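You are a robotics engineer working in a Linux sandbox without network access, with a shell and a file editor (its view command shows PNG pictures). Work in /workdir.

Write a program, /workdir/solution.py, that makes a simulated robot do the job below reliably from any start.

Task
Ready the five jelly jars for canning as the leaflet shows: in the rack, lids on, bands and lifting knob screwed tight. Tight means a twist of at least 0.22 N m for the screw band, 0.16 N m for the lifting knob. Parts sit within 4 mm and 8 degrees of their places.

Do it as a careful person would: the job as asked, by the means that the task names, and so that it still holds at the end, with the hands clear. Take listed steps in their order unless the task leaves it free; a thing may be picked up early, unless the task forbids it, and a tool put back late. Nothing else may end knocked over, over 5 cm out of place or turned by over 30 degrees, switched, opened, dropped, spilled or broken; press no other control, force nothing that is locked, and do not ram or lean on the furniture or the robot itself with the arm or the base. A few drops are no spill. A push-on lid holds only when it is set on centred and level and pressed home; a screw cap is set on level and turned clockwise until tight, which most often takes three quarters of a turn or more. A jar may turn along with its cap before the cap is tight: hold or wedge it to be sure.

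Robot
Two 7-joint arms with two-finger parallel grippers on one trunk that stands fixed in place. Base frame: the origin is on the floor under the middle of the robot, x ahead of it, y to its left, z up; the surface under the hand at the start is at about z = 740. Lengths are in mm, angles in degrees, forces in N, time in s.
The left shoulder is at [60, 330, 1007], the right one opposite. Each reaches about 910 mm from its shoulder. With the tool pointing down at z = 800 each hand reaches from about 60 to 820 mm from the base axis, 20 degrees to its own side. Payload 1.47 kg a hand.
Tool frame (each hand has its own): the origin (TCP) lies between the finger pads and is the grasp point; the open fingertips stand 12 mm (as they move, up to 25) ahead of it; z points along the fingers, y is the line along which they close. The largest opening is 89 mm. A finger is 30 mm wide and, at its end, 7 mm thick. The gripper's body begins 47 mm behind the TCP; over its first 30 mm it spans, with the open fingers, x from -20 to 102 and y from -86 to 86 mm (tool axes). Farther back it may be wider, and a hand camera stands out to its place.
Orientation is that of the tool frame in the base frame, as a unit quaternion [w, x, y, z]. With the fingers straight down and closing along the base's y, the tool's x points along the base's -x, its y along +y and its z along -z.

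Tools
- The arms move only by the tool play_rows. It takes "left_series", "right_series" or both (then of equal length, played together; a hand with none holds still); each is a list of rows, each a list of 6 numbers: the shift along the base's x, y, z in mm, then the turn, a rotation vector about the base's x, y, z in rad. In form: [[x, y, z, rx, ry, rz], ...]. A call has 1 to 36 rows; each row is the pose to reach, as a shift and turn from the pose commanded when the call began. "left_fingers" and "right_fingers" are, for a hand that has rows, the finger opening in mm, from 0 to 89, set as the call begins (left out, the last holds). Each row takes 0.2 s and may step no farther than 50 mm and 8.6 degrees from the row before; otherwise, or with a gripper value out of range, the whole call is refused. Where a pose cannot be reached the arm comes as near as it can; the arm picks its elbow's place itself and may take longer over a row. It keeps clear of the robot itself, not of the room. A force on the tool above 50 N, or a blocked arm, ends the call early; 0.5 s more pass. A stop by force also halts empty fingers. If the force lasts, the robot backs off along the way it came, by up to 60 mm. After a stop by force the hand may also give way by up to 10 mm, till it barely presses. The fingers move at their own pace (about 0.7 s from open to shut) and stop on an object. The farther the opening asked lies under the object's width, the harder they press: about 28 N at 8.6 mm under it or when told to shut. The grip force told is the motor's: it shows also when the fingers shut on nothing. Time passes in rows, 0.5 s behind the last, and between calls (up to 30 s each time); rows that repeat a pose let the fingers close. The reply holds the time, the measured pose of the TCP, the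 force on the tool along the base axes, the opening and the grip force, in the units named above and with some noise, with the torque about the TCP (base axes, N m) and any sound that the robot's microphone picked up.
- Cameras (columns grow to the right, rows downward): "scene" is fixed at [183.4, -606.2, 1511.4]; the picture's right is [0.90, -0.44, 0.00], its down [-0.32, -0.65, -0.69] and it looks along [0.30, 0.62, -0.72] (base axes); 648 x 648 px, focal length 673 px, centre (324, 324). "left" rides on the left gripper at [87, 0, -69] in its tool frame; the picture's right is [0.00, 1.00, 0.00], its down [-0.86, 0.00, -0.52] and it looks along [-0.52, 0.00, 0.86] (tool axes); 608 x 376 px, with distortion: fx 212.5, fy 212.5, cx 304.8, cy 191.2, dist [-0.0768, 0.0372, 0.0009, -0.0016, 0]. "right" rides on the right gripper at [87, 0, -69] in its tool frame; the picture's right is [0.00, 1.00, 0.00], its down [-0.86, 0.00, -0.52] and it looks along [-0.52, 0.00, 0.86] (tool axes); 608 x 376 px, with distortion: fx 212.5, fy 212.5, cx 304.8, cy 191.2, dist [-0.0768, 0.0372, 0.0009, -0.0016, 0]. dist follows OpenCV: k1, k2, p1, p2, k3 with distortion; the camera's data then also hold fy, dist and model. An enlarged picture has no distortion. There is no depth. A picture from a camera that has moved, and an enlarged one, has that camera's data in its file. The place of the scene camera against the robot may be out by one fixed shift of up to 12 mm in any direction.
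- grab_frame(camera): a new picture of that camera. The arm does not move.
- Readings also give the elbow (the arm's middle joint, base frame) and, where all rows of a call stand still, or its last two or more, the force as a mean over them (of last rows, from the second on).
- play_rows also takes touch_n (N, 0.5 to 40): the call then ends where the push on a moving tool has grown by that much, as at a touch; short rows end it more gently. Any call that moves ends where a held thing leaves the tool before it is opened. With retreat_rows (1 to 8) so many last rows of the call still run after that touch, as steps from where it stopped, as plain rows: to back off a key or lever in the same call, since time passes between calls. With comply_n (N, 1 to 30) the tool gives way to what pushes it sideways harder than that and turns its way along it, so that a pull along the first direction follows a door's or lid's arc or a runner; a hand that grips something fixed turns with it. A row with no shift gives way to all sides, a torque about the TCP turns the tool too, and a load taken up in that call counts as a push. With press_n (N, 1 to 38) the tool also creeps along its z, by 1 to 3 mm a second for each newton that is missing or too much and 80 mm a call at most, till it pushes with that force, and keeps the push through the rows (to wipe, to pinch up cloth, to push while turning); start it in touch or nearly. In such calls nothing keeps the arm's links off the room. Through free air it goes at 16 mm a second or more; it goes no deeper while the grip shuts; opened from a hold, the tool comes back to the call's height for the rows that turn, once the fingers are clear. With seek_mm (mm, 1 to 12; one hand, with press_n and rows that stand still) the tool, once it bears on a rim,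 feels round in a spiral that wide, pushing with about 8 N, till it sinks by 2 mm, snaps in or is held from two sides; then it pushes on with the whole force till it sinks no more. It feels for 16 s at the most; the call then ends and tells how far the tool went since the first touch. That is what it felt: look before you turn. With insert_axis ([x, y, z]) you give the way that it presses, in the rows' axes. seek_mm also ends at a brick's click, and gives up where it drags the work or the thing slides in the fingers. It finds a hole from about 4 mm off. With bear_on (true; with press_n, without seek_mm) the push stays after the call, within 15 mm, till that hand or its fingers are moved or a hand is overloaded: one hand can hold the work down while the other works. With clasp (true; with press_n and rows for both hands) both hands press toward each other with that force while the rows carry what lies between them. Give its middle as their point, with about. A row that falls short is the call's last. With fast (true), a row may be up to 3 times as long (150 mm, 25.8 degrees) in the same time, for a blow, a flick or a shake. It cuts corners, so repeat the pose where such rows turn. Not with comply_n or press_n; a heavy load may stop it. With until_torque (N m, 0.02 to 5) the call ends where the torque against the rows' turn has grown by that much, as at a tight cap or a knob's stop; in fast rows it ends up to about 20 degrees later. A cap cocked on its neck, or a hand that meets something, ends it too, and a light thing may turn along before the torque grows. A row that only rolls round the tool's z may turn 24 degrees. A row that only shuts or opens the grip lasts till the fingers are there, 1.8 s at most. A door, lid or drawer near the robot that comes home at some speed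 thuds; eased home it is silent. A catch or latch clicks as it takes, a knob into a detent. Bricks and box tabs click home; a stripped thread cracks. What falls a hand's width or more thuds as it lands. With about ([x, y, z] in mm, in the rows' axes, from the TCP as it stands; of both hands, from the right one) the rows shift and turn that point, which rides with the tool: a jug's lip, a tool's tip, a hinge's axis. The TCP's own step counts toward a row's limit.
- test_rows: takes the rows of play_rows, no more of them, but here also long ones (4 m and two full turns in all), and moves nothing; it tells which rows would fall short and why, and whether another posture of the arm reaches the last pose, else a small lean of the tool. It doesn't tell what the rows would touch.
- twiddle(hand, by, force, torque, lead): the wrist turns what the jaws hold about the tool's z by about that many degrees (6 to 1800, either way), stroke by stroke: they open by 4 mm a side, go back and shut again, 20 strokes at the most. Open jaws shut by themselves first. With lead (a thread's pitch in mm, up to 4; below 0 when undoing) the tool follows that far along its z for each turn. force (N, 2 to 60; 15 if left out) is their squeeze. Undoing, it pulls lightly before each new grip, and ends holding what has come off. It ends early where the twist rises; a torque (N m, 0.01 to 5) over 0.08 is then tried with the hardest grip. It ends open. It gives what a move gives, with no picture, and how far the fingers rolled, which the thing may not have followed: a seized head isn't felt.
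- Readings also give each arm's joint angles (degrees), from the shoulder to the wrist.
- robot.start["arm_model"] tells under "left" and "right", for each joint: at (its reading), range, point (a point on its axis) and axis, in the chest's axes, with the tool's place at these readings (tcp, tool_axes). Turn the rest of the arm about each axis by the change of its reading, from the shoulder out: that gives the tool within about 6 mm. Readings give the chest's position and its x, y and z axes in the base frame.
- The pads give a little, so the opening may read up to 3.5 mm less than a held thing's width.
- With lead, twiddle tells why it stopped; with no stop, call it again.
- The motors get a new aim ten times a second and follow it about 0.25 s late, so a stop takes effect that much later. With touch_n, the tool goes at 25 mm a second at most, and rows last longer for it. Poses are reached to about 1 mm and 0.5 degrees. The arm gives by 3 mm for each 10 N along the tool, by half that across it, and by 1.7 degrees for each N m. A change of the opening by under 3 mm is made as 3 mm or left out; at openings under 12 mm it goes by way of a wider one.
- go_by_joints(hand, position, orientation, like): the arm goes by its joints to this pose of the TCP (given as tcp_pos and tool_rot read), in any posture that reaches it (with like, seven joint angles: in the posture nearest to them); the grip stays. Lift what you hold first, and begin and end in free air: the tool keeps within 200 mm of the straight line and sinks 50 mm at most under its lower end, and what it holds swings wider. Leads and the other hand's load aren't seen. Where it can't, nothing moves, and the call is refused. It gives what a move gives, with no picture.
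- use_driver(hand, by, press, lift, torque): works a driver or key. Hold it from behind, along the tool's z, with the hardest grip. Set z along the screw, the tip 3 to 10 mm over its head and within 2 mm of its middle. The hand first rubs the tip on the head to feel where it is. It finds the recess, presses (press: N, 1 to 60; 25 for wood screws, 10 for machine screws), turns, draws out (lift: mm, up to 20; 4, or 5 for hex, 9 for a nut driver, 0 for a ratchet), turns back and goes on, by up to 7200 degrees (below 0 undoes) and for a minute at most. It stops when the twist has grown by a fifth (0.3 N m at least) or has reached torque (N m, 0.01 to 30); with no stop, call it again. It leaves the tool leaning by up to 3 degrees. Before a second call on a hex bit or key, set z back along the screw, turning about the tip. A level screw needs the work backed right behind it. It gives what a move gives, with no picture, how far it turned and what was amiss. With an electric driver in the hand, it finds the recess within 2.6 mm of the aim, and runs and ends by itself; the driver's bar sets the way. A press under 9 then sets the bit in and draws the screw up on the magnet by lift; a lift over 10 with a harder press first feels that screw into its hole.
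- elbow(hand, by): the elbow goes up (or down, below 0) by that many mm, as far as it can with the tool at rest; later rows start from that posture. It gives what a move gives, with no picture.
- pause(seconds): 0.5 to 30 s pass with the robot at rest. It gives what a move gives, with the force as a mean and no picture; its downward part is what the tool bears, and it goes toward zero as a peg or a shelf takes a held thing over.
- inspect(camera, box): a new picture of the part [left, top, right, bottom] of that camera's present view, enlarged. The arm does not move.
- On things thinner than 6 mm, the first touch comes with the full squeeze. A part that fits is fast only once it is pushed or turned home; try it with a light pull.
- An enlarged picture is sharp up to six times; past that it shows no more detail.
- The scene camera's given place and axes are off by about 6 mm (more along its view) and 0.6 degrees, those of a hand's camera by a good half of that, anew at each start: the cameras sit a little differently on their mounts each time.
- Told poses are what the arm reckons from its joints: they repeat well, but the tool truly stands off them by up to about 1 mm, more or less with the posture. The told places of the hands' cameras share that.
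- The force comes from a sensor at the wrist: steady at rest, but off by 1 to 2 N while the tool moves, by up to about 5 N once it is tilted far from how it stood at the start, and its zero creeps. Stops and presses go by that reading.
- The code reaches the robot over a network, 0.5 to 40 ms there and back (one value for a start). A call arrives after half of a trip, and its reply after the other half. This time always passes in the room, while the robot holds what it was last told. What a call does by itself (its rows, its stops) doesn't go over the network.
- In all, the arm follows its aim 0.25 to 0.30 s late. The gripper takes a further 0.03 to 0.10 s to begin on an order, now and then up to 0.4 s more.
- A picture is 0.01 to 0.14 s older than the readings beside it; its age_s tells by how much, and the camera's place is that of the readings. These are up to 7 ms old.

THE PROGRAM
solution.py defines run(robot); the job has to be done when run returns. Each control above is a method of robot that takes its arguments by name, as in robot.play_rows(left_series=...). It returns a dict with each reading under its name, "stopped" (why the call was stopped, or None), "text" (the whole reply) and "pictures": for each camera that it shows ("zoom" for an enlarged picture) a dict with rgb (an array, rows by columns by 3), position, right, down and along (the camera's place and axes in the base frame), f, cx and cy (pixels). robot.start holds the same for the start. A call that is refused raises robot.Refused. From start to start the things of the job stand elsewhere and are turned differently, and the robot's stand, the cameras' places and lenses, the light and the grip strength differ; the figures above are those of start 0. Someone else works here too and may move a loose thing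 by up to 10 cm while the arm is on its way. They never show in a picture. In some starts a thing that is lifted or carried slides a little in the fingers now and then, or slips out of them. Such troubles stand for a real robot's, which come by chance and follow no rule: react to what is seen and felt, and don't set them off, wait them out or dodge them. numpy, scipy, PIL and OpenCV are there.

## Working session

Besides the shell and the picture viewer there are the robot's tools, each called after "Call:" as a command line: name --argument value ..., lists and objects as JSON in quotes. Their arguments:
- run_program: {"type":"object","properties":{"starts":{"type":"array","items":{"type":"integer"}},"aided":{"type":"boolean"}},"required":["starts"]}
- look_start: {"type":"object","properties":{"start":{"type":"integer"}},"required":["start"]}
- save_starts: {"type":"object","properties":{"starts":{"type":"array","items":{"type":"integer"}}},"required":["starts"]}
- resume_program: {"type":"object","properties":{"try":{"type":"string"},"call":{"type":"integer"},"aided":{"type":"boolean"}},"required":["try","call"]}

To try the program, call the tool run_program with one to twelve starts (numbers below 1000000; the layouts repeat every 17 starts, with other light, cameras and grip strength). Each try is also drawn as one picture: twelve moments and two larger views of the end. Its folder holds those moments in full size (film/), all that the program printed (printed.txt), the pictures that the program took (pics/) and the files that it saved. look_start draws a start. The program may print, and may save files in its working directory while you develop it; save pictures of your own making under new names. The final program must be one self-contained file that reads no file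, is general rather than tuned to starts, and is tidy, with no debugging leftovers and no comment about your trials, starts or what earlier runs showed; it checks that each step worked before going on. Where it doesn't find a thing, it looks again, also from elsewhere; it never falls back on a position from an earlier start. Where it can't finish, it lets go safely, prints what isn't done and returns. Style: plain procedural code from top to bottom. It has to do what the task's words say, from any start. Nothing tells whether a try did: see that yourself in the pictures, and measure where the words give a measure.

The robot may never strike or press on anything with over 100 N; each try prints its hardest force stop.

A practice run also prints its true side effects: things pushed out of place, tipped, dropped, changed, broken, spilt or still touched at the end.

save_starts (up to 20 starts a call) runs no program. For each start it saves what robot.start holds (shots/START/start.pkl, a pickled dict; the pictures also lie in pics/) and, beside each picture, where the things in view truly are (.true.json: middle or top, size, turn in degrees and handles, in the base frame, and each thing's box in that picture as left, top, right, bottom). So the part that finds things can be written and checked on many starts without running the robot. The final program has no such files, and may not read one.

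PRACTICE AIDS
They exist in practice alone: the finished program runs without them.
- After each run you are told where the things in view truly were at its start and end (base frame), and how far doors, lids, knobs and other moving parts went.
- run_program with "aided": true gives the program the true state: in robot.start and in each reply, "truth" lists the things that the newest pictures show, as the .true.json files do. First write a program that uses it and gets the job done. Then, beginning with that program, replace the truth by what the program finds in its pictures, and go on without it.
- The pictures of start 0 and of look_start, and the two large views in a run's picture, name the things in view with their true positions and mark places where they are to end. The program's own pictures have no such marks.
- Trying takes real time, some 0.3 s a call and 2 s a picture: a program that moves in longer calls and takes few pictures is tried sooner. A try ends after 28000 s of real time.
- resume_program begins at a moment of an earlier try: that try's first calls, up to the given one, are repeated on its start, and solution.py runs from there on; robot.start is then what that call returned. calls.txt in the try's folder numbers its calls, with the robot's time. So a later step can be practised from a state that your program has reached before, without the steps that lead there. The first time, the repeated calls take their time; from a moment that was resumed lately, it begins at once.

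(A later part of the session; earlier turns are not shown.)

View /workdir/runs/028_start1/film.png

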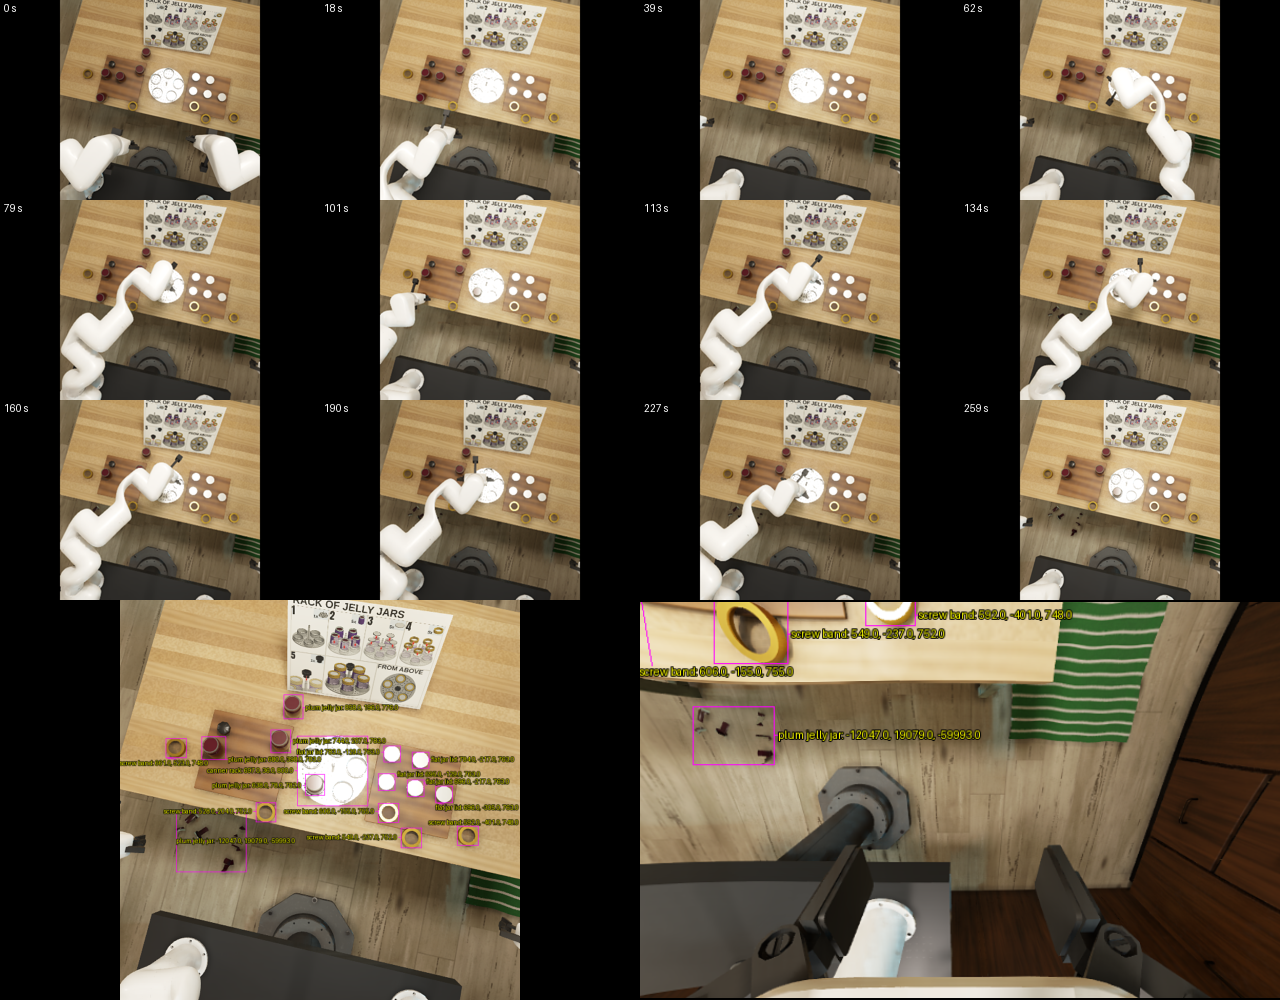

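```bash
cd /workdir; wc -l src/*.py dev/*; cat src/a_head.py src/b_cam.py src/c_rack.py
```

```text
    88 src/a_head.py
    76 src/b_cam.py
    82 src/c_rack.py
    71 src/d_spot.py
   100 src/e_rims.py
    70 src/f_knob.py
   189 src/g_move.py
   114 src/h_plan.py
   142 src/i_find.py
   175 src/j_carry.py
   248 src/k_screw.py
    63 src/y_run.py
    47 dev/ba.py
    67 dev/base.py
    82 dev/collect1.py
    41 dev/kin.py
    25 dev/lib.py
     2 dev/mk.sh
    12 dev/mont.py
     8 dev/res.sh
     2 dev/show.py
    22 dev/t_col.py
    15 dev/t_hold.py
    19 dev/t_jelly.py
    13 dev/t_knobtiles.py
    19 dev/t_kshape.py
    24 dev/t_kv.py
    12 dev/t_leaf.py
    32 dev/t_meas.py
    21 dev/t_plan.py
    13 dev/t_rack.py
    16 dev/t_radii.py
    24 dev/t_rims.py
    10 dev/t_spot.py
    14 dev/t_tiles.py
     5 dev/t_x.py
    15 dev/vis0.py
     8 dev/x_knobviews.py
    20 dev/x_turn.py
    79 dev/z_dev.py
  2085 total
"""Readies five jelly jars for canning: jars into the rack, lids on, bands and knob screwed tight.

Lengths are in mm and angles in degrees, in the robot's base frame. A part's pose is the middle of
its top face and its upward axis.
"""
import contextlib
import functools
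import itertools

import cv2
import numpy as np
from scipy import ndimage
from scipy.optimize import least_squares, linear_sum_assignment
from scipy.spatial.transform import Rotation

SIDE = {"left": 1, "right": -1}
UP = np.array([0.0, 0.0, 1.0])

TABLE_MIDDLE, TABLE_HALF = (620.0, 40.0), (340.0, 680.0)  # the part of the room that is searched

# The rack, with heights above the table.
PLATE, CUP_TOP, POST_TOP = 6.0, 28.0, 119.0
PLATE_RADIUS, CUP_CIRCLE = 108.0, 73.0
HOLE_RINGS = [(16.58, 10), (33.28, 15), (54.08, 25), (72.86, 30), (91.62, 40)]
HOLES = np.concatenate([-r * np.exp(2j * np.pi * np.arange(n) / n) for r, n in HOLE_RINGS])

# The parts: width and height, and how high their tops stand above the table when they are
# laid out on a board or peg, when they are set in their places, and when they are screwed home.
SIZE = {"jar": (55.0, 72.0), "lid": (50.0, 5.0), "band": (58.0, 15.0), "knob": (40.0, 35.5)}
LAID_OUT = {"jar": 79.0, "lid": 26.0, "band": 22.0, "knob": 42.5}
PLACED = {"jar": 78.0, "lid": 80.0, "band": 88.0, "knob": 149.5}
SCREWED = {"band": 83.0, "knob": 140.5}
LAYERS = ["jar", "lid", "band"]

now = {}          # the newest readings
cameras = {}      # per hand: its camera, and how that sits on it
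world = {"table": 740.0, "hand": "left"}
loose = []        # the parts that still lie about
held = {}         # the part in the fingers, with its pose in the tool frame
stands = []       # the tops of the pegs that lids were taken from
vacated = []      # level places on the table or a board that parts were taken from
filled = [0] * 5  # per cup: how many of the layers it holds
tight = set()     # the cups whose bands are tight, and "knob" once that is


class Trouble(Exception):
    """A step did not work."""


# ---------------------------------------------------------------- geometry

def turned(axis, degrees):
    return Rotation.from_rotvec(np.radians(degrees) * np.asarray(axis, float)).as_matrix()


def unit(vector):
    return np.asarray(vector, float) / np.linalg.norm(vector)


def towards(degrees):
    return np.array([np.cos(np.radians(degrees)), np.sin(np.radians(degrees)), 0.0])


def bearing(vector):
    return float(np.degrees(np.arctan2(vector[1], vector[0])))


def apart(a, b):
    """The level distance between two points."""
    return float(np.hypot(a[0] - b[0], a[1] - b[1]))


def at_height(point, z):
    return np.array([point[0], point[1], z], float)


def angle_between(a, b):
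    return float(np.degrees(np.arccos(np.clip(np.dot(a, b), -1, 1))))


def nearest_angle(angle, to, period=360):
    return (angle - to + period / 2) % period - period / 2 + to


def tipping(a, b):
    """The shortest turn that takes direction a to direction b."""
    normal = np.cross(a, b)
    return turned(normal / (np.linalg.norm(normal) + 1e-12), angle_between(a, b))


# ---------------------------------------------------------------- cameras

def camera_pose(view, mount=None):
    shift, twist = cameras[view["hand"]]["mount"] if mount is None else mount
    return view["tcp"] + view["tool"] @ shift, view["axes"] @ Rotation.from_rotvec(twist).as_matrix()


def project(view, points, mount=None):
    origin, axes = camera_pose(view, mount)
    local = (points - origin) @ axes
    return view["middle"] + view["f"] * local[..., :2] / np.maximum(local[..., 2:], 1.0)


def sample(image, pixels):
    pixels = pixels.astype(np.float32)
    return cv2.remap(image, pixels[..., 0], pixels[..., 1], cv2.INTER_LINEAR, borderMode=cv2.BORDER_REPLICATE)


def visible(view, points):
    """Which points lie in the picture and are not hidden by the hand that carries the camera."""
    pixels = project(view, points)
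    height, width = view["rgb"].shape[:2]
    seen = ((pixels > 1) & (pixels < [width - 2, height - 2])).all(-1)
    eye = cameras[view["hand"]]["mount"][0]
    ray = (points - view["tcp"]) @ view["tool"] - eye
    tip = finger_reach(view["gap"]) + 2
    for face in (16.0, 0.0, -16.0):
        share = (face - eye[0]) / np.minimum(ray[..., 0], -1e-6)
        y, z = np.abs(eye[1] + share * ray[..., 1]), eye[2] + share * ray[..., 2]
        inner = view["gap"] / 2 - 1.5
        finger = (z < tip) & (y > inner) & (y < inner + 20 + 0.6 * (tip - z))
        seen &= ~((share < 1) & (finger | (z < -42)))
    return seen


def finger_reach(gap):
    """How far the fingertips stand ahead of the TCP at this opening."""
    return float(np.interp(gap, [0, 20, 40, 50, 58, 66, 75, 89], [24.1, 25, 24.1, 22.8, 21.3, 19.6, 17.1, 12.2]))


def level_grid(middle, half, step):
    xs, ys = (middle[k] + np.arange(-half[k], half[k] + step / 2, step) for k in (0, 1))
    return np.stack(np.broadcast_arrays(xs[:, None], ys[None, :], float(middle[2])), -1)


def offsets(radius, step):
    """A square of complex offsets that holds a circle of this radius."""
    line = np.arange(-np.ceil(radius / step), np.ceil(radius / step) + 1) * step
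    return line[:, None] + 1j * line[None, :]


def spread(image, kernel):
    return cv2.filter2D(image.astype(np.float32), -1, kernel.astype(np.float32), borderType=cv2.BORDER_CONSTANT)


def mean_over(image, inner, outer, step):
    distance = np.abs(offsets(outer, step))
    kernel = (distance >= inner) & (distance <= outer)
    return spread(image, kernel / kernel.sum())


def edge_field(flat, seen):
    """Edge directions as doubled angles, of length near 1 on clear edges, whichever side is brighter."""
    logs = cv2.GaussianBlur(np.log(flat + 25), (0, 0), 0.7)
    slope = (np.gradient(logs, axis=0) + 1j * np.gradient(logs, axis=1))
    return (slope ** 2).sum(-1) / ((np.abs(slope) ** 2).sum(-1) + 0.05 ** 2) * seen


def roundness(field, radius, step):
    """For each place, how well the edges form a circle of this radius about it (1 at best)."""
    offset = offsets(radius + 2 * step, step)
    weight = np.exp(-0.5 * ((np.abs(offset) - radius) / (0.6 * step)) ** 2)
    kernel = weight / weight.sum() * np.exp(2j * np.angle(offset))
    return spread(field.real, kernel.real) + spread(field.imag, kernel.imag)


# ---------------------------------------------------------------- seeing the rack

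def rack_point(height, cup=None):
    """The point at this height above the table on the rack's axis, or on that of one of its cups."""
    x, y, _, angle = world["rack"]
    middle = np.array([x, y, world["table"] + height])
    return middle if cup is None else middle + CUP_CIRCLE * towards(angle + 72 * cup)


def hole_points(rack):
    x, y, z, angle = rack
    places = x + 1j * y + HOLES * np.exp(1j * np.radians(angle))
    return np.stack([places.real, places.imag, np.full(len(places), z)], -1)


def spot_rack(views, middle, half):
    """The rough middle of the rack: a grey disc with a round edge. None if no view shows one."""
    step = 3.0
    grid = level_grid(at_height(middle, world["table"] + PLATE), half, step)
    maps = []
    for view in views:
        flat, seen = sample(view["rgb"], project(view, grid)), visible(view, grid)
        rim = ndimage.maximum_filter(roundness(edge_field(flat, seen), PLATE_RADIUS, step), 3)
        grey = (flat[..., 2] + 5 > 0.72 * (flat[..., 0] + 5)) & seen
        maps.append(np.maximum(rim, 0) * mean_over(grey, 0, 100, step))
    score = ndimage.gaussian_filter(np.sum(maps, 0), 1)
    return grid[np.unravel_index(score.argmax(), score.shape)] if score.max() > 0.1 else None


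def match_holes(view, middle):
    """Pairs the dark dots near this point with the plate's holes: pixels, hole numbers and rack pose."""
    step, z = 0.5, world["table"] + PLATE
    grid = level_grid(at_height(middle, z), (120, 120), step)
    grey = cv2.GaussianBlur(sample(view["rgb"], project(view, grid)).mean(-1), (0, 0), 1.0)
    dark = cv2.morphologyEx(grey, cv2.MORPH_BLACKHAT, cv2.getStructuringElement(cv2.MORPH_ELLIPSE, (19, 19)))
    dark = dark / (grey + dark + 5) * visible(view, grid)
    labels, _ = ndimage.label((dark > 0.1) & (dark > 0.5 * ndimage.maximum_filter(dark, 11)))
    dots = []
    for number, box in enumerate(ndimage.find_objects(labels), 1):
        blob = labels[box] == number
        if 8 <= min(blob.shape) and max(blob.shape) <= 14 and blob.mean() > 0.66 and np.ptp(blob.shape) <= 2:
            row, column = ndimage.center_of_mass(blob * dark[box])
            dots.append(grid[box[0].start, box[1].start] + step * np.array([row, column, 0]))
    if len(dots) < 15:
        return None
    dots = np.array(dots)
    places = dots[:, 0] + 1j * dots[:, 1]
    centres = middle[0] + 1j * middle[1] + offsets(16, 1.0).ravel()
    radii = np.array([radius for radius, _ in HOLE_RINGS])
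    distances = np.abs(places[None] - centres[:, None])[..., None]
    votes = {scale: np.exp(-0.5 * ((distances - scale * radii) ** 2).min(-1)).sum(1)
             for scale in np.arange(0.95, 1.051, 0.0125)}
    scale = max(votes, key=lambda s: votes[s].max())
    centre = centres[votes[scale].argmax()]
    spins = scale * np.exp(1j * np.radians(np.arange(-36, 36, 0.5)))
    misses = np.abs(places[None, :, None] - centre - spins[:, None, None] * HOLES).min(-1)
    spin = spins[np.exp(-0.25 * misses ** 2).sum(1).argmax()]
    for limit in (2.5, 2.0, 1.5):
        misses = np.abs(places[:, None] - centre - spin * HOLES)
        good = misses.min(1) < limit
        if good.sum() < max(15, 0.6 * len(dots)):
            return None
        numbers = misses.argmin(1)[good]
        spin, centre = np.polyfit(HOLES[numbers], places[good], 1)
    return project(view, dots[good]), numbers, np.array([centre.real, centre.imag, z, np.degrees(np.angle(spin))])


def fit_mount(sightings):
    """Fits a camera's mount and the rack's pose to the holes seen from several sides."""
    shift, twist = cameras[sightings[0][0]["hand"]]["mount"]
    first = sightings[0][1][2]
    fifths = [round((first[3] - match[2][3]) / 72) for _, match in sightings]

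    def misses(q):
        return np.concatenate([
            project(view, hole_points(q[6:] - [0, 0, 0, 72 * fifth])[numbers], (q[:3], q[3:6])) - pixels
            for (view, (pixels, numbers, _)), fifth in zip(sightings, fifths)]).ravel()

    fit = least_squares(misses, np.r_[shift, twist, first], loss="soft_l1", f_scale=0.5, x_scale="jac")
    return (fit.x[:3], fit.x[3:6]), fit.x[6:], float(np.sqrt(np.mean(fit.fun ** 2)))
```

```bash
cd /workdir; cat src/d_spot.py src/e_rims.py src/f_knob.py
```

```text
# ---------------------------------------------------------------- spotting loose parts

SPOT_HEIGHT = {"jar": 69.0, "lid": 24.0, "band": 19.0, "knob": 27.0}


def ramp(value, low, high):
    return np.clip((value - low) / (high - low), 0, 1)


def colours(flat):
    """How much each pixel looks like jelly, gold, bare metal, something without colour, or wood (0 to 1)."""
    red, green, blue = np.moveaxis(flat + 4, -1, 0)
    jelly = ramp(red / green, 1.15, 1.5) * ramp(blue / green, 0.85, 1.0)
    gold = ramp(blue / green, 0.62, 0.48) * ramp(green / red, 0.55, 0.65)
    metal = ramp(blue / red, 0.68, 0.8) * ramp(green / red, 0.8, 0.88) * ramp(green, 45, 75)
    plain = ramp((blue + 15) / (red + 15), 0.62, 0.78) * ramp((green + 15) / (red + 15), 0.65, 0.8)
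    wood = ramp(blue / red, 0.8, 0.7) * ramp(red, 40, 70) * (1 - jelly) * (1 - gold)
    return {"jelly": jelly, "gold": gold, "metal": metal, "plain": plain, "wood": wood}


def likeness(kind, flat, seen, step):
    """For each place in a levelled picture, how much it looks like the top of such a part."""
    colour, field = colours(flat), edge_field(flat, seen)

    def circle(radius):
        return ndimage.maximum_filter(np.maximum(roundness(field, radius, step), 0), 3)

    if kind == "jar":
        return mean_over(colour["jelly"], 0, 18, step) * (0.2 + circle(21) + circle(25)) / 1.4
    if kind == "lid":
        return mean_over(colour["metal"], 0, 21, step) * mean_over(1 - colour["metal"], 29, 35, step) * circle(25)
    if kind == "band":
        glare = ramp(flat[..., 1], 200, 240)
        ring = mean_over(np.maximum(colour["gold"], glare), 21, 28, step)
        return ring * (1 - mean_over(np.maximum(colour["jelly"], glare), 0, 15, step)) * (circle(29) + circle(20)) / 1.6
    red = mean_over(flat[..., 0], 0, 5, step)
    around = np.sort([np.roll(red, np.round(30 / step * towards(a)[:2]).astype(int), (0, 1))
                      for a in range(0, 360, 45)], 0)
    darker = ramp(mean_over(flat[..., 0], 0, 16, step) / (around[2] + 1), 0.9, 0.6)
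    return mean_over(colour["plain"], 0, 16, step) * darker * ramp(mean_over(colour["wood"], 24, 34, step), 0.4, 0.7)


def spot(kind, views, middle, half):
    """Rough places of such parts as the views agree on them, best first, as (score, top) pairs."""
    step = 2.0
    grid = level_grid(at_height(middle, world["table"] + SPOT_HEIGHT[kind]), half, step)
    total, weights = 0.0, 0.15
    for view in views:
        seen = visible(view, grid)
        ray = grid - camera_pose(view)[0]
        weight = ramp(mean_over(seen, 0, 30, step), 0.7, 1.0) * ray[..., 2] ** 2 / (ray ** 2).sum(-1)
        score = likeness(kind, sample(view["rgb"], project(view, grid)), seen, step)
        total, weights = total + weight * ndimage.maximum_filter(score, 3), weights + weight
    score = ndimage.gaussian_filter(total / weights, 1.5)
    peaks = (score == ndimage.maximum_filter(score, 35)) & (score > 0.05)
    return sorted(zip(score[peaks], grid[peaks]), key=lambda peak: -peak[0])


def spot_leaflet(views):
    """The foot line of the leaflet behind the rack, as x over y; far away where there is no leaflet."""
    grid = level_grid(rack_point(0) + [330, 0, 0], (210, 330), 6.0)
    pallor, count = 0.0, 1e-3
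    for view in views:
        flat, seen = sample(view["rgb"], project(view, grid)), visible(view, grid)
        pallor, count = pallor + seen * (flat[..., 2] + 4) / (flat[..., 0] + 4), count + seen
    pallor = ndimage.median_filter(pallor / count, 5)
    sheet = ndimage.binary_opening(pallor > 1.2 * np.median(pallor[:6]), np.ones((8, 16)))
    foot = np.where(sheet.any(0), grid[sheet.argmax(0), 0, 0], 5000.0)
    return grid[0, :, 1], ndimage.minimum_filter1d(foot, 9)


# ---------------------------------------------------------------- measuring round parts

# The circles that a part shows, as (radius, depth below its top, weight). A jar's third one is the jelly.
RIMS = {"jar": ((24.55, 0, 0.3), (21.35, 0, 0.2), (21.25, 8.8, 0.5)),
        "lid": ((24.1, 0, 1.0),),
        "band": ((29.0, 0, 0.5), (20.3, 0, 0.5))}


def in_plane(middle, axis, places):
    """Points of the plane square to this axis, given as complex offsets from its middle."""
    u, v, _ = tipping(UP, axis).T
    return middle + places.real[..., None] * u + places.imag[..., None] * v


def axes_around(axis, *tilts):
    """This axis, and others all round it at these angles."""
    frame = tipping(UP, axis)
    return [axis] + [frame @ turned(towards(a), tilt) @ UP
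                     for tilt in tilts for a in np.linspace(0, 360, int(tilt), endpoint=False)]


def search_rims(kind, view, top, axes, within, rises):
    """The few poses near this one at which the edges in the picture best form the part's circles."""
    pixels_per_mm = view["f"] / np.linalg.norm(top - camera_pose(view)[0])
    soft = cv2.GaussianBlur(view["rgb"], (0, 0), 0.3 * pixels_per_mm)
    square = offsets(within + RIMS[kind][0][0] + 3, 1.0)
    seen = visible(view, in_plane(top, axes[0], square))
    poses = []
    for axis, rise in itertools.product(axes, rises):
        grid = in_plane(top + rise * axes[0], axis, square)
        fields = {depth: edge_field(sample(soft, project(view, grid - depth * axis)), seen)
                  for depth in {depth for _, depth, _ in RIMS[kind]}}
        score = sum(weight * roundness(fields[depth], radius, 1.0) for radius, depth, weight in RIMS[kind])
        score = score * (np.abs(square) <= within) - 0.003 * angle_between(axis, axes[0])
        poses.append((score.max(), grid[np.unravel_index(score.argmax(), score.shape)], axis))
    return [pose[1:] for pose in sorted(poses, key=lambda pose: -pose[0])[:5]]


def edge_rays(view, middle, axis, radius, width, innermost):
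    """Rays through the edge near each point of a circle, and how clear those edges are (0 to 1)."""
    spokes = np.exp(1j * np.radians(np.arange(0, 360, 2.0)))
    across = np.arange(-width - 0.8, width + 0.81, 0.1)
    points = in_plane(middle, axis, spokes[:, None] * (radius + across))
    profile = np.sqrt(sample(view["rgb"], project(view, points)) + 10)
    slope = np.linalg.norm(ndimage.gaussian_filter(profile, (1, 2, 0), (0, 1, 0), mode="nearest"), axis=-1)
    crests = slope * (slope == ndimage.maximum_filter1d(slope, 5, axis=1)) * (np.abs(across) <= width)
    if innermost:
        best = (crests > np.maximum(0.04, 0.3 * crests.max(1, keepdims=True))).argmax(1)
    else:
        best = (crests * np.exp(-(across / width) ** 2)).argmax(1)
    pick = (np.arange(len(spokes)), best)
    return points[pick] - camera_pose(view)[0], ramp(crests[pick], 0.02, 0.08) * visible(view, points[pick])


def trace_rims(kind, view, top, axis, level):
    """Refines a pose on the edges, if level then only sideways. First gives the share of the circles found."""
    frame, origin = tipping(UP, axis), camera_pose(view)[0]
    q = first = np.r_[top, 0.0, 0.0]
    stiffness = [0.02, 0.02, 5, 200, 200] if level else [0.02, 0.02, 0.02, 0.5, 0.5]

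    def circle(q, depth=0.0):
        axis = frame @ unit([q[3], q[4], 1.0])
        return q[:3] - depth * axis, axis

    def misses(q):
        rows = []
        for (radius, depth, _), (rays, clear) in zip(RIMS[kind], edges):
            middle, axis = circle(q, depth)
            hits = origin + rays * ((middle - origin) @ axis / (rays @ axis))[:, None]
            rows.append((np.linalg.norm(hits - middle, axis=1) - radius) * clear)
        return np.array(rows)

    def loss(q):
        return np.r_[0.25 * width * np.tanh(misses(q).ravel() / (0.25 * width)), stiffness * (q - first)]

    for width in (2.0, 1.5, 1.0, 1.0):
        edges = [edge_rays(view, *circle(q, depth), radius, width, kind == "lid") for radius, depth, _ in RIMS[kind]]
        q = least_squares(loss, q, x_scale=[1, 1, 1, 0.04, 0.04], max_nfev=15).x
    clear = np.array([clear for _, clear in edges])
    found = np.mean(clear * (np.abs(misses(q)) < (0.6 if kind == "lid" else 0.4) * clear), 1)
    return float(found @ [weight for _, _, weight in RIMS[kind]]), *circle(q)


def measure(kind, view, top, within, axes=None, rises=(0,)):
    """The exact pose of a jar, lid or band near this point, or None if the view shows no such part.

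    Without axes to try, it is taken to stand level with its top at this height.
    """
    guesses = search_rims(kind, view, top, axes or [UP], within, rises)
    share, top, axis = max((trace_rims(kind, view, *guess, not axes) for guess in guesses), key=lambda fit: fit[0])
    return (top, axis) if share > 0.5 and not (kind == "lid" and open_jar(view, top)) else None


def open_jar(view, top):
    """Whether what looks like a lid here is the mouth of a jar."""
    face = sample(view["rgb"], project(view, in_plane(top - 4 * UP, UP, offsets(10, 1.0))))
    mouth = at_height(top, world["table"] + PLACED["jar"])
    return colours(face)["jelly"].mean() > 0.25 or abs(top[2] - mouth[2]) < 12 and bool(measure("jar", view, mouth, 8))


# ---------------------------------------------------------------- measuring the knob

def ring(radius, depth, angles):
    return np.array([radius * towards(angle) - depth * UP for angle in angles])


# The corners of the knob's domed, eight-lobed head and of its stem, from the middle of its top.
LOBES = [45 * lobe + side for lobe in range(8) for side in (-2.5, 2.5)]
KNOB_PIECES = (np.concatenate([ring(*edge, LOBES) for edge in ((0, 0), (17, 4.3), (19.7, 6.3), (19.7, 17.3))]),
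               np.concatenate([ring(11.6, depth, range(0, 360, 15)) for depth in (17.3, 35.5)]))
COMPASS = np.array([towards(angle)[:2] for angle in range(0, 360, 5)])


def dark_edges(view, middle):
    """Edge pixels near this point, their directions from dark to bright, and the pixels per mm there."""
    origin, axes = camera_pose(view)
    distance = (middle - origin) @ axes[:, 2]
    scale = view["f"] / distance
    logs = cv2.GaussianBlur(np.log(view["rgb"][..., 0] + 25), (0, 0), 0.3 * scale)
    down, right = (np.clip(1000 * scale * slope, -3e4, 3e4).astype(np.int16) for slope in np.gradient(logs))
    rows, columns = (index[::3] for index in np.nonzero(cv2.Canny(right, down, 60, 120, L2gradient=True)))
    pixels = np.stack([columns, rows], 1).astype(float)
    points = origin + distance * np.c_[(pixels - view["middle"]) / view["f"], np.ones(len(rows))] @ axes.T
    keep = (np.linalg.norm(points - middle, axis=1) < 42) & visible(view, points[:, None])[:, 0]
    slopes = np.stack([right[rows, columns], down[rows, columns]], 1).astype(float)[keep]
    return pixels[keep], slopes / np.linalg.norm(slopes, axis=1, keepdims=True), scale


def outside_knob(view, top, frame, pixels):
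    """How far these pixels lie outside the knob's outline, and the outward direction there."""
    beyond = np.array([pixels @ COMPASS.T - (project(view, top + piece @ frame.T) @ COMPASS.T).max(0)
                       for piece in KNOB_PIECES])
    nearer = beyond[beyond.max(2).argmin(0), np.arange(len(pixels))]
    return nearer.max(1), COMPASS[nearer.argmax(1)]


def trace_knob(views, edges, middle, frame, widths):
    """Refines the knob's pose on the edges. First gives the length of outline found in the poorest view."""
    q = first = np.r_[middle, 0.0, 0.0, 0.0]

    def place(q):
        spun = frame @ Rotation.from_rotvec(q[3:] / 20).as_matrix()
        return q[:3] + 16 * spun[:, 2], spun

    def near_outline(q, limit):
        for view, (pixels, slopes, scale) in zip(views, edges):
            distances, directions = outside_knob(view, *place(q), pixels)
            yield view, pixels[(np.abs(distances) < limit * scale) & ((directions * slopes).sum(1) > 0.85)], scale

    def misses(q):
        rows = [outside_knob(view, *place(q), pixels)[0] / scale for view, pixels, scale in matched]
        return np.r_[np.concatenate(rows), 0.05 * (q - first)]

    for width in widths:
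        matched = list(near_outline(q, width))
        q = least_squares(misses, q, loss="cauchy", f_scale=width / 4, max_nfev=6, diff_step=1e-5).x
    found = min(3 * len(pixels) / scale for _, pixels, scale in near_outline(q, 0.7))
    return found, *place(q)


def measure_knob(views, middle):
    """The pose of a standing, leaning or lying knob near this point, or None if not all views show it."""
    frames = [np.eye(3)] + [turned(towards(a), tilt) for tilt, step in ((25, 60), (67, 30)) for a in range(0, 360, step)]
    edges = [dark_edges(view, middle) for view in views]
    rough = sorted((trace_knob(views, edges, middle, frame, (9, 4)) for frame in frames), key=lambda fit: -fit[0])
    found, top, frame = max((trace_knob(views, edges, top - 16 * frame[:, 2], frame @ turned(UP, spin), (3, 1.5, 1))
                             for _, top, frame in rough[:3] for spin in (0, 15, 30)), key=lambda fit: fit[0])
    return (top, frame[:, 2]) if found > 55 else None
```

```bash
cd /workdir; cat src/g_move.py src/h_plan.py src/i_find.py
```

```text
# ---------------------------------------------------------------- moving the arms

def call(control, **arguments):
    reply = control(**arguments)
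    now.update(reply)
    return reply


def pose(hand):
    w, x, y, z = now[hand + "_tool_rot"]
    return np.array(now[hand + "_tcp_pos"], float), Rotation.from_quat([x, y, z, w]).as_matrix()


def other(hand):
    return "left" if hand == "right" else "right"


def attitude(yaw, lean=0.0):
    """Fingers down, with the camera on the side of this bearing and the fingertips leaned toward it."""
    return turned(UP, yaw + 180) @ turned([0, 1, 0], lean) @ np.diag([-1.0, 1.0, -1.0])


def shoulder(hand):
    return np.array([60.0, 330.0 * SIDE[hand], 1007.0])


def outward(hand, point):
    return bearing(point - shoulder(hand))


def heading(hand, position, rotation):
    """The yaw of a tool pose, counted the way that the wrist gets there."""
    return nearest_angle(bearing(rotation[:, 1]) + 90, outward(hand, position))


def spare_reach(hand, position, rotation):
    """How much farther the arm could stretch in this pose."""
    wrist = position - 247 * rotation[:, 2] - shoulder(hand)
    along = wrist @ rotation[:, 2]
    return 632 - float(np.hypot(along, np.linalg.norm(wrist - along * rotation[:, 2]) - 76))


def route(hand, stops, step=45.0):
    """Poses a row apart, from where the hand is through these poses."""
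    position, rotation = pose(hand)
    poses = []
    for goal, goal_rotation in stops:
        yaw = heading(hand, position, rotation)
        swing = heading(hand, goal, goal_rotation) - yaw
        tilt = Rotation.from_matrix(rotation.T @ turned(UP, -swing) @ goal_rotation)
        turn = abs(swing) + np.degrees(tilt.magnitude())
        count = int(max(np.linalg.norm(goal - position) / step, turn / 8)) + 1
        for share in np.r_[np.arange(1, count + 1) / count, 1.0]:
            poses.append((position + share * (goal - position),
                          turned(UP, share * swing) @ rotation @ (tilt ** share).as_matrix()))
        position, rotation = goal, goal_rotation
    return poses


def play(robot, routes, fingers=None, **options):
    """Plays each hand's poses; tells whether something stopped them."""
    count = max(len(poses) for poses in routes.values())
    bases = {hand: pose(hand) for hand in routes}
    for rows in np.array_split(np.arange(count), (count + 21) // 22):
        arguments = {}
        for hand, poses in routes.items():
            chunk = [poses[min(row, len(poses) - 1)] for row in rows]
            position, rotation = bases[hand]
            arguments[hand + "_series"] = [
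                np.r_[p - position, Rotation.from_matrix(r @ rotation.T).as_rotvec()].tolist() for p, r in chunk]
            if fingers is not None:
                arguments[hand + "_fingers"] = float(fingers)
            bases[hand] = chunk[-1]
        if call(robot.play_rows, **arguments, **options)["stopped"]:
            return True
    return False


def move(robot, hand, *stops, fingers=None, step=45.0):
    """Goes through these poses in free air, and makes up for a miss at the last one."""
    for way, near_enough in ((stops, 1.5), (stops[-1:], 5.0)):
        if play(robot, {hand: route(hand, way, step)}, fingers):
            raise Trouble(f"the {hand} hand was stopped on its way")
        position, rotation = pose(hand)
        if np.linalg.norm(position - way[-1][0]) < near_enough and np.trace(rotation.T @ way[-1][1]) > 3 - near_enough / 1000:
            return
    raise Trouble(f"the {hand} hand fell short")


def feel(robot, hand, goal, step=2.0, force=4.0):
    """Goes straight and slowly to this point; tells whether it touched something before."""
    return play(robot, {hand: route(hand, [(goal, pose(hand)[1])], step)}, touch_n=force)


def set_fingers(robot, hand, opening):
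    rows = [[0.0] * 6] * 2
    call(robot.play_rows, **{hand + "_series": rows, hand + "_fingers": float(opening)})
    return now[hand + "_finger_gap"]


def safe_height(kind=None):
    """How high above the table the fingers, or a part of this kind in them, clear the post."""
    return POST_TOP + {"jar": 80.0, "knob": 55.0}.get(kind, 45.0)


def travel(robot, hand, position, rotation, fingers=None):
    """Goes to a pose by way of the safe height."""
    height = world["table"] + safe_height(held.get("kind"))
    start, start_rotation = pose(hand)
    stops = [(at_height(start, height), start_rotation)] if start[2] < height else []
    stops += [(at_height(position, height), rotation)] if position[2] < height else []
    move(robot, hand, *stops, (position, rotation), fingers=fingers)


def rise(robot, hand, height):
    position, rotation = pose(hand)
    if position[2] < world["table"] + height:
        play(robot, {hand: route(hand, [(at_height(position, world["table"] + height), rotation)])})


def go_by_joints(robot, hand, position, rotation, like):
    x, y, z, w = Rotation.from_matrix(rotation).as_quat()
    try:
        call(robot.go_by_joints, hand=hand, position=position.tolist(), orientation=[w, x, y, z], like=like)
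    except robot.Refused as refusal:
        raise Trouble(f"the {hand} arm can't take up its posture") from refusal


def park(robot, hand):
    """Takes the arm to its own side, above all things, with the elbow up."""
    position, rotation = np.array([380.0, 480.0 * SIDE[hand], world["table"] + 250]), attitude(0, 10)
    if np.linalg.norm(pose(hand)[0] - position) > 10:
        rise(robot, hand, 200)
        go_by_joints(robot, hand, position, rotation, [-20, -25, 0, 145, 0, 45, -20])


def sideways(hand):
    return angle_between(pose(hand)[1][:, 2], -UP) > 60


def take_turn(robot, hand):
    """Makes room for this hand, and sets its elbow right if that has wandered."""
    world["hand"] = hand
    park(robot, other(hand))
    if abs(now[hand + "_joint angles"][2]) > 45 or sideways(hand):
        park(robot, hand)


# ---------------------------------------------------------------- taking pictures

def picture_axes(picture):
    return np.stack([picture["right"], picture["down"], picture["along"]], 1).astype(float)


def note_cameras(start):
    for hand in SIDE:
        picture, (position, rotation) = start["pictures"][hand], pose(hand)
        cameras[hand] = {"mount": ((picture["position"] - position) @ rotation, np.zeros(3)),
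                         "axes": rotation.T @ picture_axes(picture), "f": picture["f"],
                         "size": np.array(picture["rgb"].shape[1::-1], float)}


def look(robot, hand, point=None, half=0.0):
    """A picture by this hand's camera: all of its view, or enlarged to this far around a point."""
    camera = cameras[hand]
    middle = extent = camera["size"] / 2
    if point is not None:
        position, rotation = pose(hand)
        local = ((point - position) @ rotation - camera["mount"][0]) @ camera["axes"]
        extent = extent * np.clip(camera["f"] * half / local[2] / extent[1], 0.2, 1.0)
        middle = np.clip(middle + camera["f"] * local[:2] / local[2], extent, camera["size"] - extent)
    box = np.r_[middle - extent, middle + extent].astype(int).tolist()
    picture = call(robot.inspect, camera=hand, box=box)["pictures"]["zoom"]
    axes = picture_axes(picture)
    return {"hand": hand, "rgb": picture["rgb"].astype(np.float32), "f": picture["f"], "axes": axes,
            "middle": np.array([picture["cx"], picture["cy"]]), "tool": axes @ camera["axes"].T,
            "tcp": pose(hand)[0], "gap": now[hand + "_finger_gap"]}


def viewpoint(hand, point, rotation, height, slant=31.0):
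    """A pose at this height, within reach, whose camera sees the point this far off the tool's axis."""
    ray = rotation @ turned([0, 1, 0], -slant) @ UP
    eye = rotation @ cameras[hand]["mount"][0]
    position = point - eye + ray * (world["table"] + height + eye[2] - point[2]) / ray[2]
    while spare_reach(hand, position, rotation) < 3:
        position = position - 5 * towards(outward(hand, position))
    return position, rotation


# ---------------------------------------------------------------- choosing grips

# Per kind: how far behind the fingertips the part is held, how far below its top, and the gap that closes on it.
GRIP = {"jar": (8.0, 23.0, 40.0), "lid": (5.0, 2.5, 42.0), "band": (4.0, 8.5, 45.0), "knob": (9.0, 12.0, 0.0)}
LEANS = (0, 8, 15, 22, 30)


def opening_for(kind):
    return SIZE[kind][0] + 13


@functools.cache
def gripper_points(opening):
    """Points that fill the gripper, in the tool frame, as it closes from this opening."""
    inner, tip = opening / 2, finger_reach(opening - 13)
    linkage = np.interp(opening, [0, 55, 89], [62, 76, 86])
    blocks = [(-15, 15, inner, inner + 8, tip - 8, tip), (-15, 15, inner, inner + 15, tip - 41, tip - 8),
              (-14, 14, inner + 8, (inner + 15 + linkage) / 2, -40, -26), (-14, 14, inner + 8, linkage, -70, -44),
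              (-21, 28, 0, 50, -80, -49), (-37, 37, 0, 45, -250, -130), (-57, -34, 0, 25, -120, -85),
              (30, 75, 0, 13, -105, -80), (75, 108, 0, 13, -100, -68)]
    points = np.concatenate([np.stack(np.meshgrid(*[np.linspace(low, high, int((high - low) / 11) + 2)
                                                    for low, high in np.reshape(block, (3, 2))]), -1).reshape(-1, 3)
                             for block in blocks])
    return np.concatenate([points, points * [1, -1, 1]])


def obstacles(skip_part=None, skip_cup=None, at_least=0):
    """All that stands on the table, as upright cylinders (x, y, top, radius); cups count with at_least layers."""
    things = [(*rack_point(PLATE), PLATE_RADIUS), (*rack_point(POST_TOP), 5.0)]
    things += [(*top, 19.0) for top in stands]
    for cup in range(5):
        things.append((*rack_point(CUP_TOP, cup), 32.5))
        layers = max(filled[cup], at_least)
        if layers and cup != skip_cup:
            things.append((*rack_point(PLACED[LAYERS[layers - 1]], cup), 29.0))
    for part in loose:
        if part is not skip_part:
            width, height = SIZE[part["kind"]]
            slant = np.hypot(*part["axis"][:2])
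            middle = part["top"] - part["axis"] * height / 2
            top = max(part["top"][2], middle[2]) + slant * width / 2
            things.append((*at_height(middle, top), width / 2 + slant * min(height / 2, 8) + 2))
    return np.array(things)


def clearance(points, things):
    """How far these points keep from the cylinders and from the leaflet, which leans back from its foot."""
    near = things[np.hypot(*(things[:, :2] - points[0, :2]).T) < 170 + things[:, 3]]
    low = points[points[:, 2] < world["table"] + POST_TOP + 20]
    beside = np.hypot(low[:, None, 0] - near[:, 0], low[:, None, 1] - near[:, 1]) - near[:, 3]
    gaps = np.hypot(np.maximum(beside, 0), np.maximum(low[:, None, 2] - near[:, 2], 0))
    leaflet = np.interp(points[:, 1], *world["leaflet"]) + 0.45 * (points[:, 2] - world["table"]) - points[:, 0]
    return min(gaps.min(initial=30.0), leaflet.min())


def stance(hand, kind, top, axis, lean, things, avoid=()):
    """The best tool pose for holding a part at this pose with this lean, as (cost, position, rotation)."""
    width, height = SIZE[kind]
    inset, depth, _ = GRIP[kind]
    slant = np.hypot(*axis[:2])
    floor = max(world["table"], top[2] - height * axis[2] - slant * width / 2)
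    if kind == "lid" and floor > world["table"] + 12:
        floor -= 12
    if kind == "band":
        depth = min(depth, height - 2.5 - inset * towards(lean)[0] - 15 * abs(towards(lean)[1]))
    above = world["table"] + safe_height(kind)
    points = gripper_points(opening_for(kind))
    best = (np.inf, None, None)
    for yaw in outward(hand, top) + np.arange(-120, 121, 15):
        rotation = tipping(UP, axis) @ attitude(yaw, lean)
        position = top - depth * axis - (finger_reach(width) - inset) * rotation[:, 2]
        spare = min(spare_reach(hand, at_height(position, z), rotation) for z in (position[2], above))
        turn = heading(hand, position, rotation) - outward(hand, position)
        cost = (turn / 100) ** 2 + (angle_between(-rotation[:, 2], UP) / 14) ** 2 + max(0, 20 - spare) / 15
        if spare < 0 or abs(turn) > 125 or cost >= best[0]:
            continue
        placed = position + points @ rotation.T
        lift = max(0.0, floor + 1.5 - placed[:, 2].min())
        room = clearance(placed + lift * UP, things)
        cost += 0.5 * lift + (max(0, 14 - room) / 4) ** 2 + 5 * sum(np.trace(rotation.T @ r) > 2.8 for r in avoid)
        if room > 2 and lift < 7.5 and cost < best[0]:
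            best = (cost, position + lift * UP, rotation)
    return best


def cup_under(part):
    """The cup that a badly seated part lies in or on, or None."""
    return next((cup for cup in range(5) if apart(part["top"], rack_point(0, cup)) < 30), None)


def pick_stance(hand, part, lean):
    things = obstacles(part, cup_under(part))
    return stance(hand, part["kind"], part["top"], part["axis"], lean, things, part["avoid"])


def choose(kind):
    """Which part goes to which cup next, by which hand and with which lean."""
    layer = LAYERS.index(kind)
    parts = [part for part in loose if part["kind"] == kind]
    parts = [part for part in parts if cup_under(part) is not None] or parts
    cups = [cup for cup in range(5) if filled[cup] == layer]
    ways = list(itertools.product(SIDE, LEANS))
    picks = np.array([[pick_stance(hand, part, lean)[0] for hand, lean in ways] for part in parts])
    puts = np.array([[stance(hand, kind, rack_point(PLACED[kind], cup), UP, lean, obstacles(None, cup, layer + 1))[0]
                      for hand, lean in ways] for cup in cups])
    totals = np.minimum(picks[:, None] + puts[None], 1000.0)
    pairs = [(p, c, totals[p, c].argmin()) for p, c in zip(*linear_sum_assignment(totals.min(-1)))]
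    pairs = [pair for pair in pairs if totals[pair] < 1000]
    if not pairs:
        raise Trouble(f"no {kind} can be brought to the rack")
    p, c, way = max(pairs, key=lambda pair: (parts[pair[0]]["exact"], ways[pair[2]][0] == world["hand"], -totals[pair]))
    return parts[p], cups[c], *ways[way]


# ---------------------------------------------------------------- finding things

def survey(robot, aside=0.0):
    """Pictures of the whole table, taken by both hands side by side."""
    for hand in SIDE:
        park(robot, hand)
    views = []
    for x, y, lean in ((400, 460, 12), (520, 460, 22), (650, 460, 28), (650, 170, 40), (520, 170, 22), (400, 170, 12)):
        goals = {hand: np.array([x, y * side + aside, world["table"] + 245]) for hand, side in SIDE.items()}
        play(robot, {hand: route(hand, [(goal, attitude(0, lean))]) for hand, goal in goals.items()}, 89)
        views += [look(robot, hand) for hand in SIDE]
    return views


def note_rack(rack):
    world["rack"] = np.r_[rack[:3], nearest_angle(rack[3], world["rack"][3], 72)]


def sight_rack(robot, hand):
    """Finds the rack from where the hand is; gives the view and its holes, or None."""
    middle = rack_point(PLATE)
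    view = look(robot, hand, middle, 135)
    match = match_holes(view, middle)
    if match is None:
        middle = spot_rack([look(robot, hand)], middle, (180, 180))
        if middle is None:
            return None
        view = look(robot, hand, middle, 135)
        match = match_holes(view, middle)
    if match is None:
        return None
    note_rack(match[2])
    return view, match


def find_rack(robot, hand):
    """Measures where the rack stands, looking from several sides if need be."""
    slant = 10 if held else 31
    for turn, lean, height in ((0, 15, 200), (-50, 10, 260), (50, 10, 260), (0, 30, 300)):
        rotation = attitude(outward(hand, rack_point(0)) + turn, lean)
        travel(robot, hand, *viewpoint(hand, rack_point(PLATE), rotation, height, slant))
        if sight_rack(robot, hand):
            return
    raise Trouble("the rack can't be seen")


def calibrate(robot, hand):
    """Finds out how the camera sits on this hand, from the rack's holes seen from five sides."""
    take_turn(robot, hand)
    for _ in range(4):
        sightings = []
        for turn, lean, aside in ((-125, 0, 0), (-60, 10, 80), (0, 30, 0), (60, 10, -80), (125, 0, 0)):
            rotation = attitude(outward(hand, rack_point(0)) + turn, lean)
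            travel(robot, hand, *viewpoint(hand, rack_point(PLATE) + aside * rotation[:, 1], rotation, 175))
            sightings.append(sight_rack(robot, hand))
        sightings = [sighting for sighting in sightings if sighting]
        if len(sightings) >= 4:
            mount, rack, misfit = fit_mount(sightings)
            if misfit < 0.5:
                cameras[hand]["mount"] = mount
                note_rack(rack)
                return
        find_rack(robot, hand)
    raise Trouble(f"the {hand} camera can't be calibrated")


def wanted(kind):
    """How many loose parts of this kind there must be."""
    return 1 if kind == "knob" else sum(layers <= LAYERS.index(kind) for layers in filled)


def known(kind):
    return [part for part in loose if part["kind"] == kind]


def note_part(kind, top, axis=UP, exact=False):
    loose.append({"kind": kind, "top": top, "axis": axis, "exact": exact, "avoid": []})


def forget(part):
    loose[:] = [each for each in loose if each is not part]


def take_stock(kind, views, middle, half):
    """Adds the parts of this kind that the views show to the loose ones, as far as some are missing."""
    least = {"jar": 0.2, "lid": 0.33, "band": 0.25, "knob": 0.3}[kind]
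    for score, top in spot(kind, views, middle, half):
        new = all(apart(top, part["top"]) > 30 for part in loose) and apart(top, rack_point(0)) > PLATE_RADIUS
        if new and score > least and len(known(kind)) < wanted(kind):
            note_part(kind, at_height(top, world["table"] + LAID_OUT[kind]))


def search_table(robot, kind):
    """Looks over the table again if a part of this kind is missing."""
    for aside in (70, -70, 0):
        if len(known(kind)) < wanted(kind):
            take_stock(kind, survey(robot, aside), TABLE_MIDDLE, TABLE_HALF)
        if known(kind):
            return
    raise Trouble(f"no {kind} is found")


def locate_round(robot, hand, part):
    kind, top = part["kind"], part["top"]
    view = look(robot, hand, top, 55)
    if part["exact"]:
        return measure(kind, view, top, 6, None if kind == "lid" and part["axis"] is UP else [part["axis"]])
    if kind == "lid":  # its one circle tells its height poorly, so try those of the peg, the table and a board
        for height in (LAID_OUT[kind], 5, 12):
            if found := measure(kind, view, at_height(top, world["table"] + height), 18):
                return found
    return measure(kind, view, top, 18, axes_around(UP, 7, 13), (-8, -4, 0))


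def locate_knob(robot, hand, part):
    middle = part["top"] - (16 if part["exact"] else 22) * part["axis"]
    if part["exact"]:
        return measure_knob(part["views"] + [look(robot, hand, middle, 50)], middle)
    part["views"] = []
    for turn, lean in ((-75, 0), (0, 20), (75, 0)):
        rotation = attitude(outward(hand, middle) + turn, lean)
        travel(robot, hand, *viewpoint(hand, middle, rotation, max(140, middle[2] - world["table"] + 80)), fingers=89)
        part["views"].append(look(robot, hand, middle, 50))
    return measure_knob(part["views"], middle)


def examine(robot, hand, part):
    """Measures a loose part. If it has gone, looks for it round about."""
    found = (locate_knob if part["kind"] == "knob" else locate_round)(robot, hand, part)
    if found:
        level = angle_between(found[1], UP) < (7 if part["kind"] == "knob" else 3)
        part.update(top=found[0], axis=UP if level else found[1], exact=True)
        return True
    forget(part)
    views = []
    for turn in (-30, 30):
        travel(robot, hand, *viewpoint(hand, part["top"], attitude(outward(hand, part["top"]) + turn, 20), 230, 20))
        views.append(look(robot, hand))
    take_stock(part["kind"], views, part["top"], (170, 170))
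    return False
```

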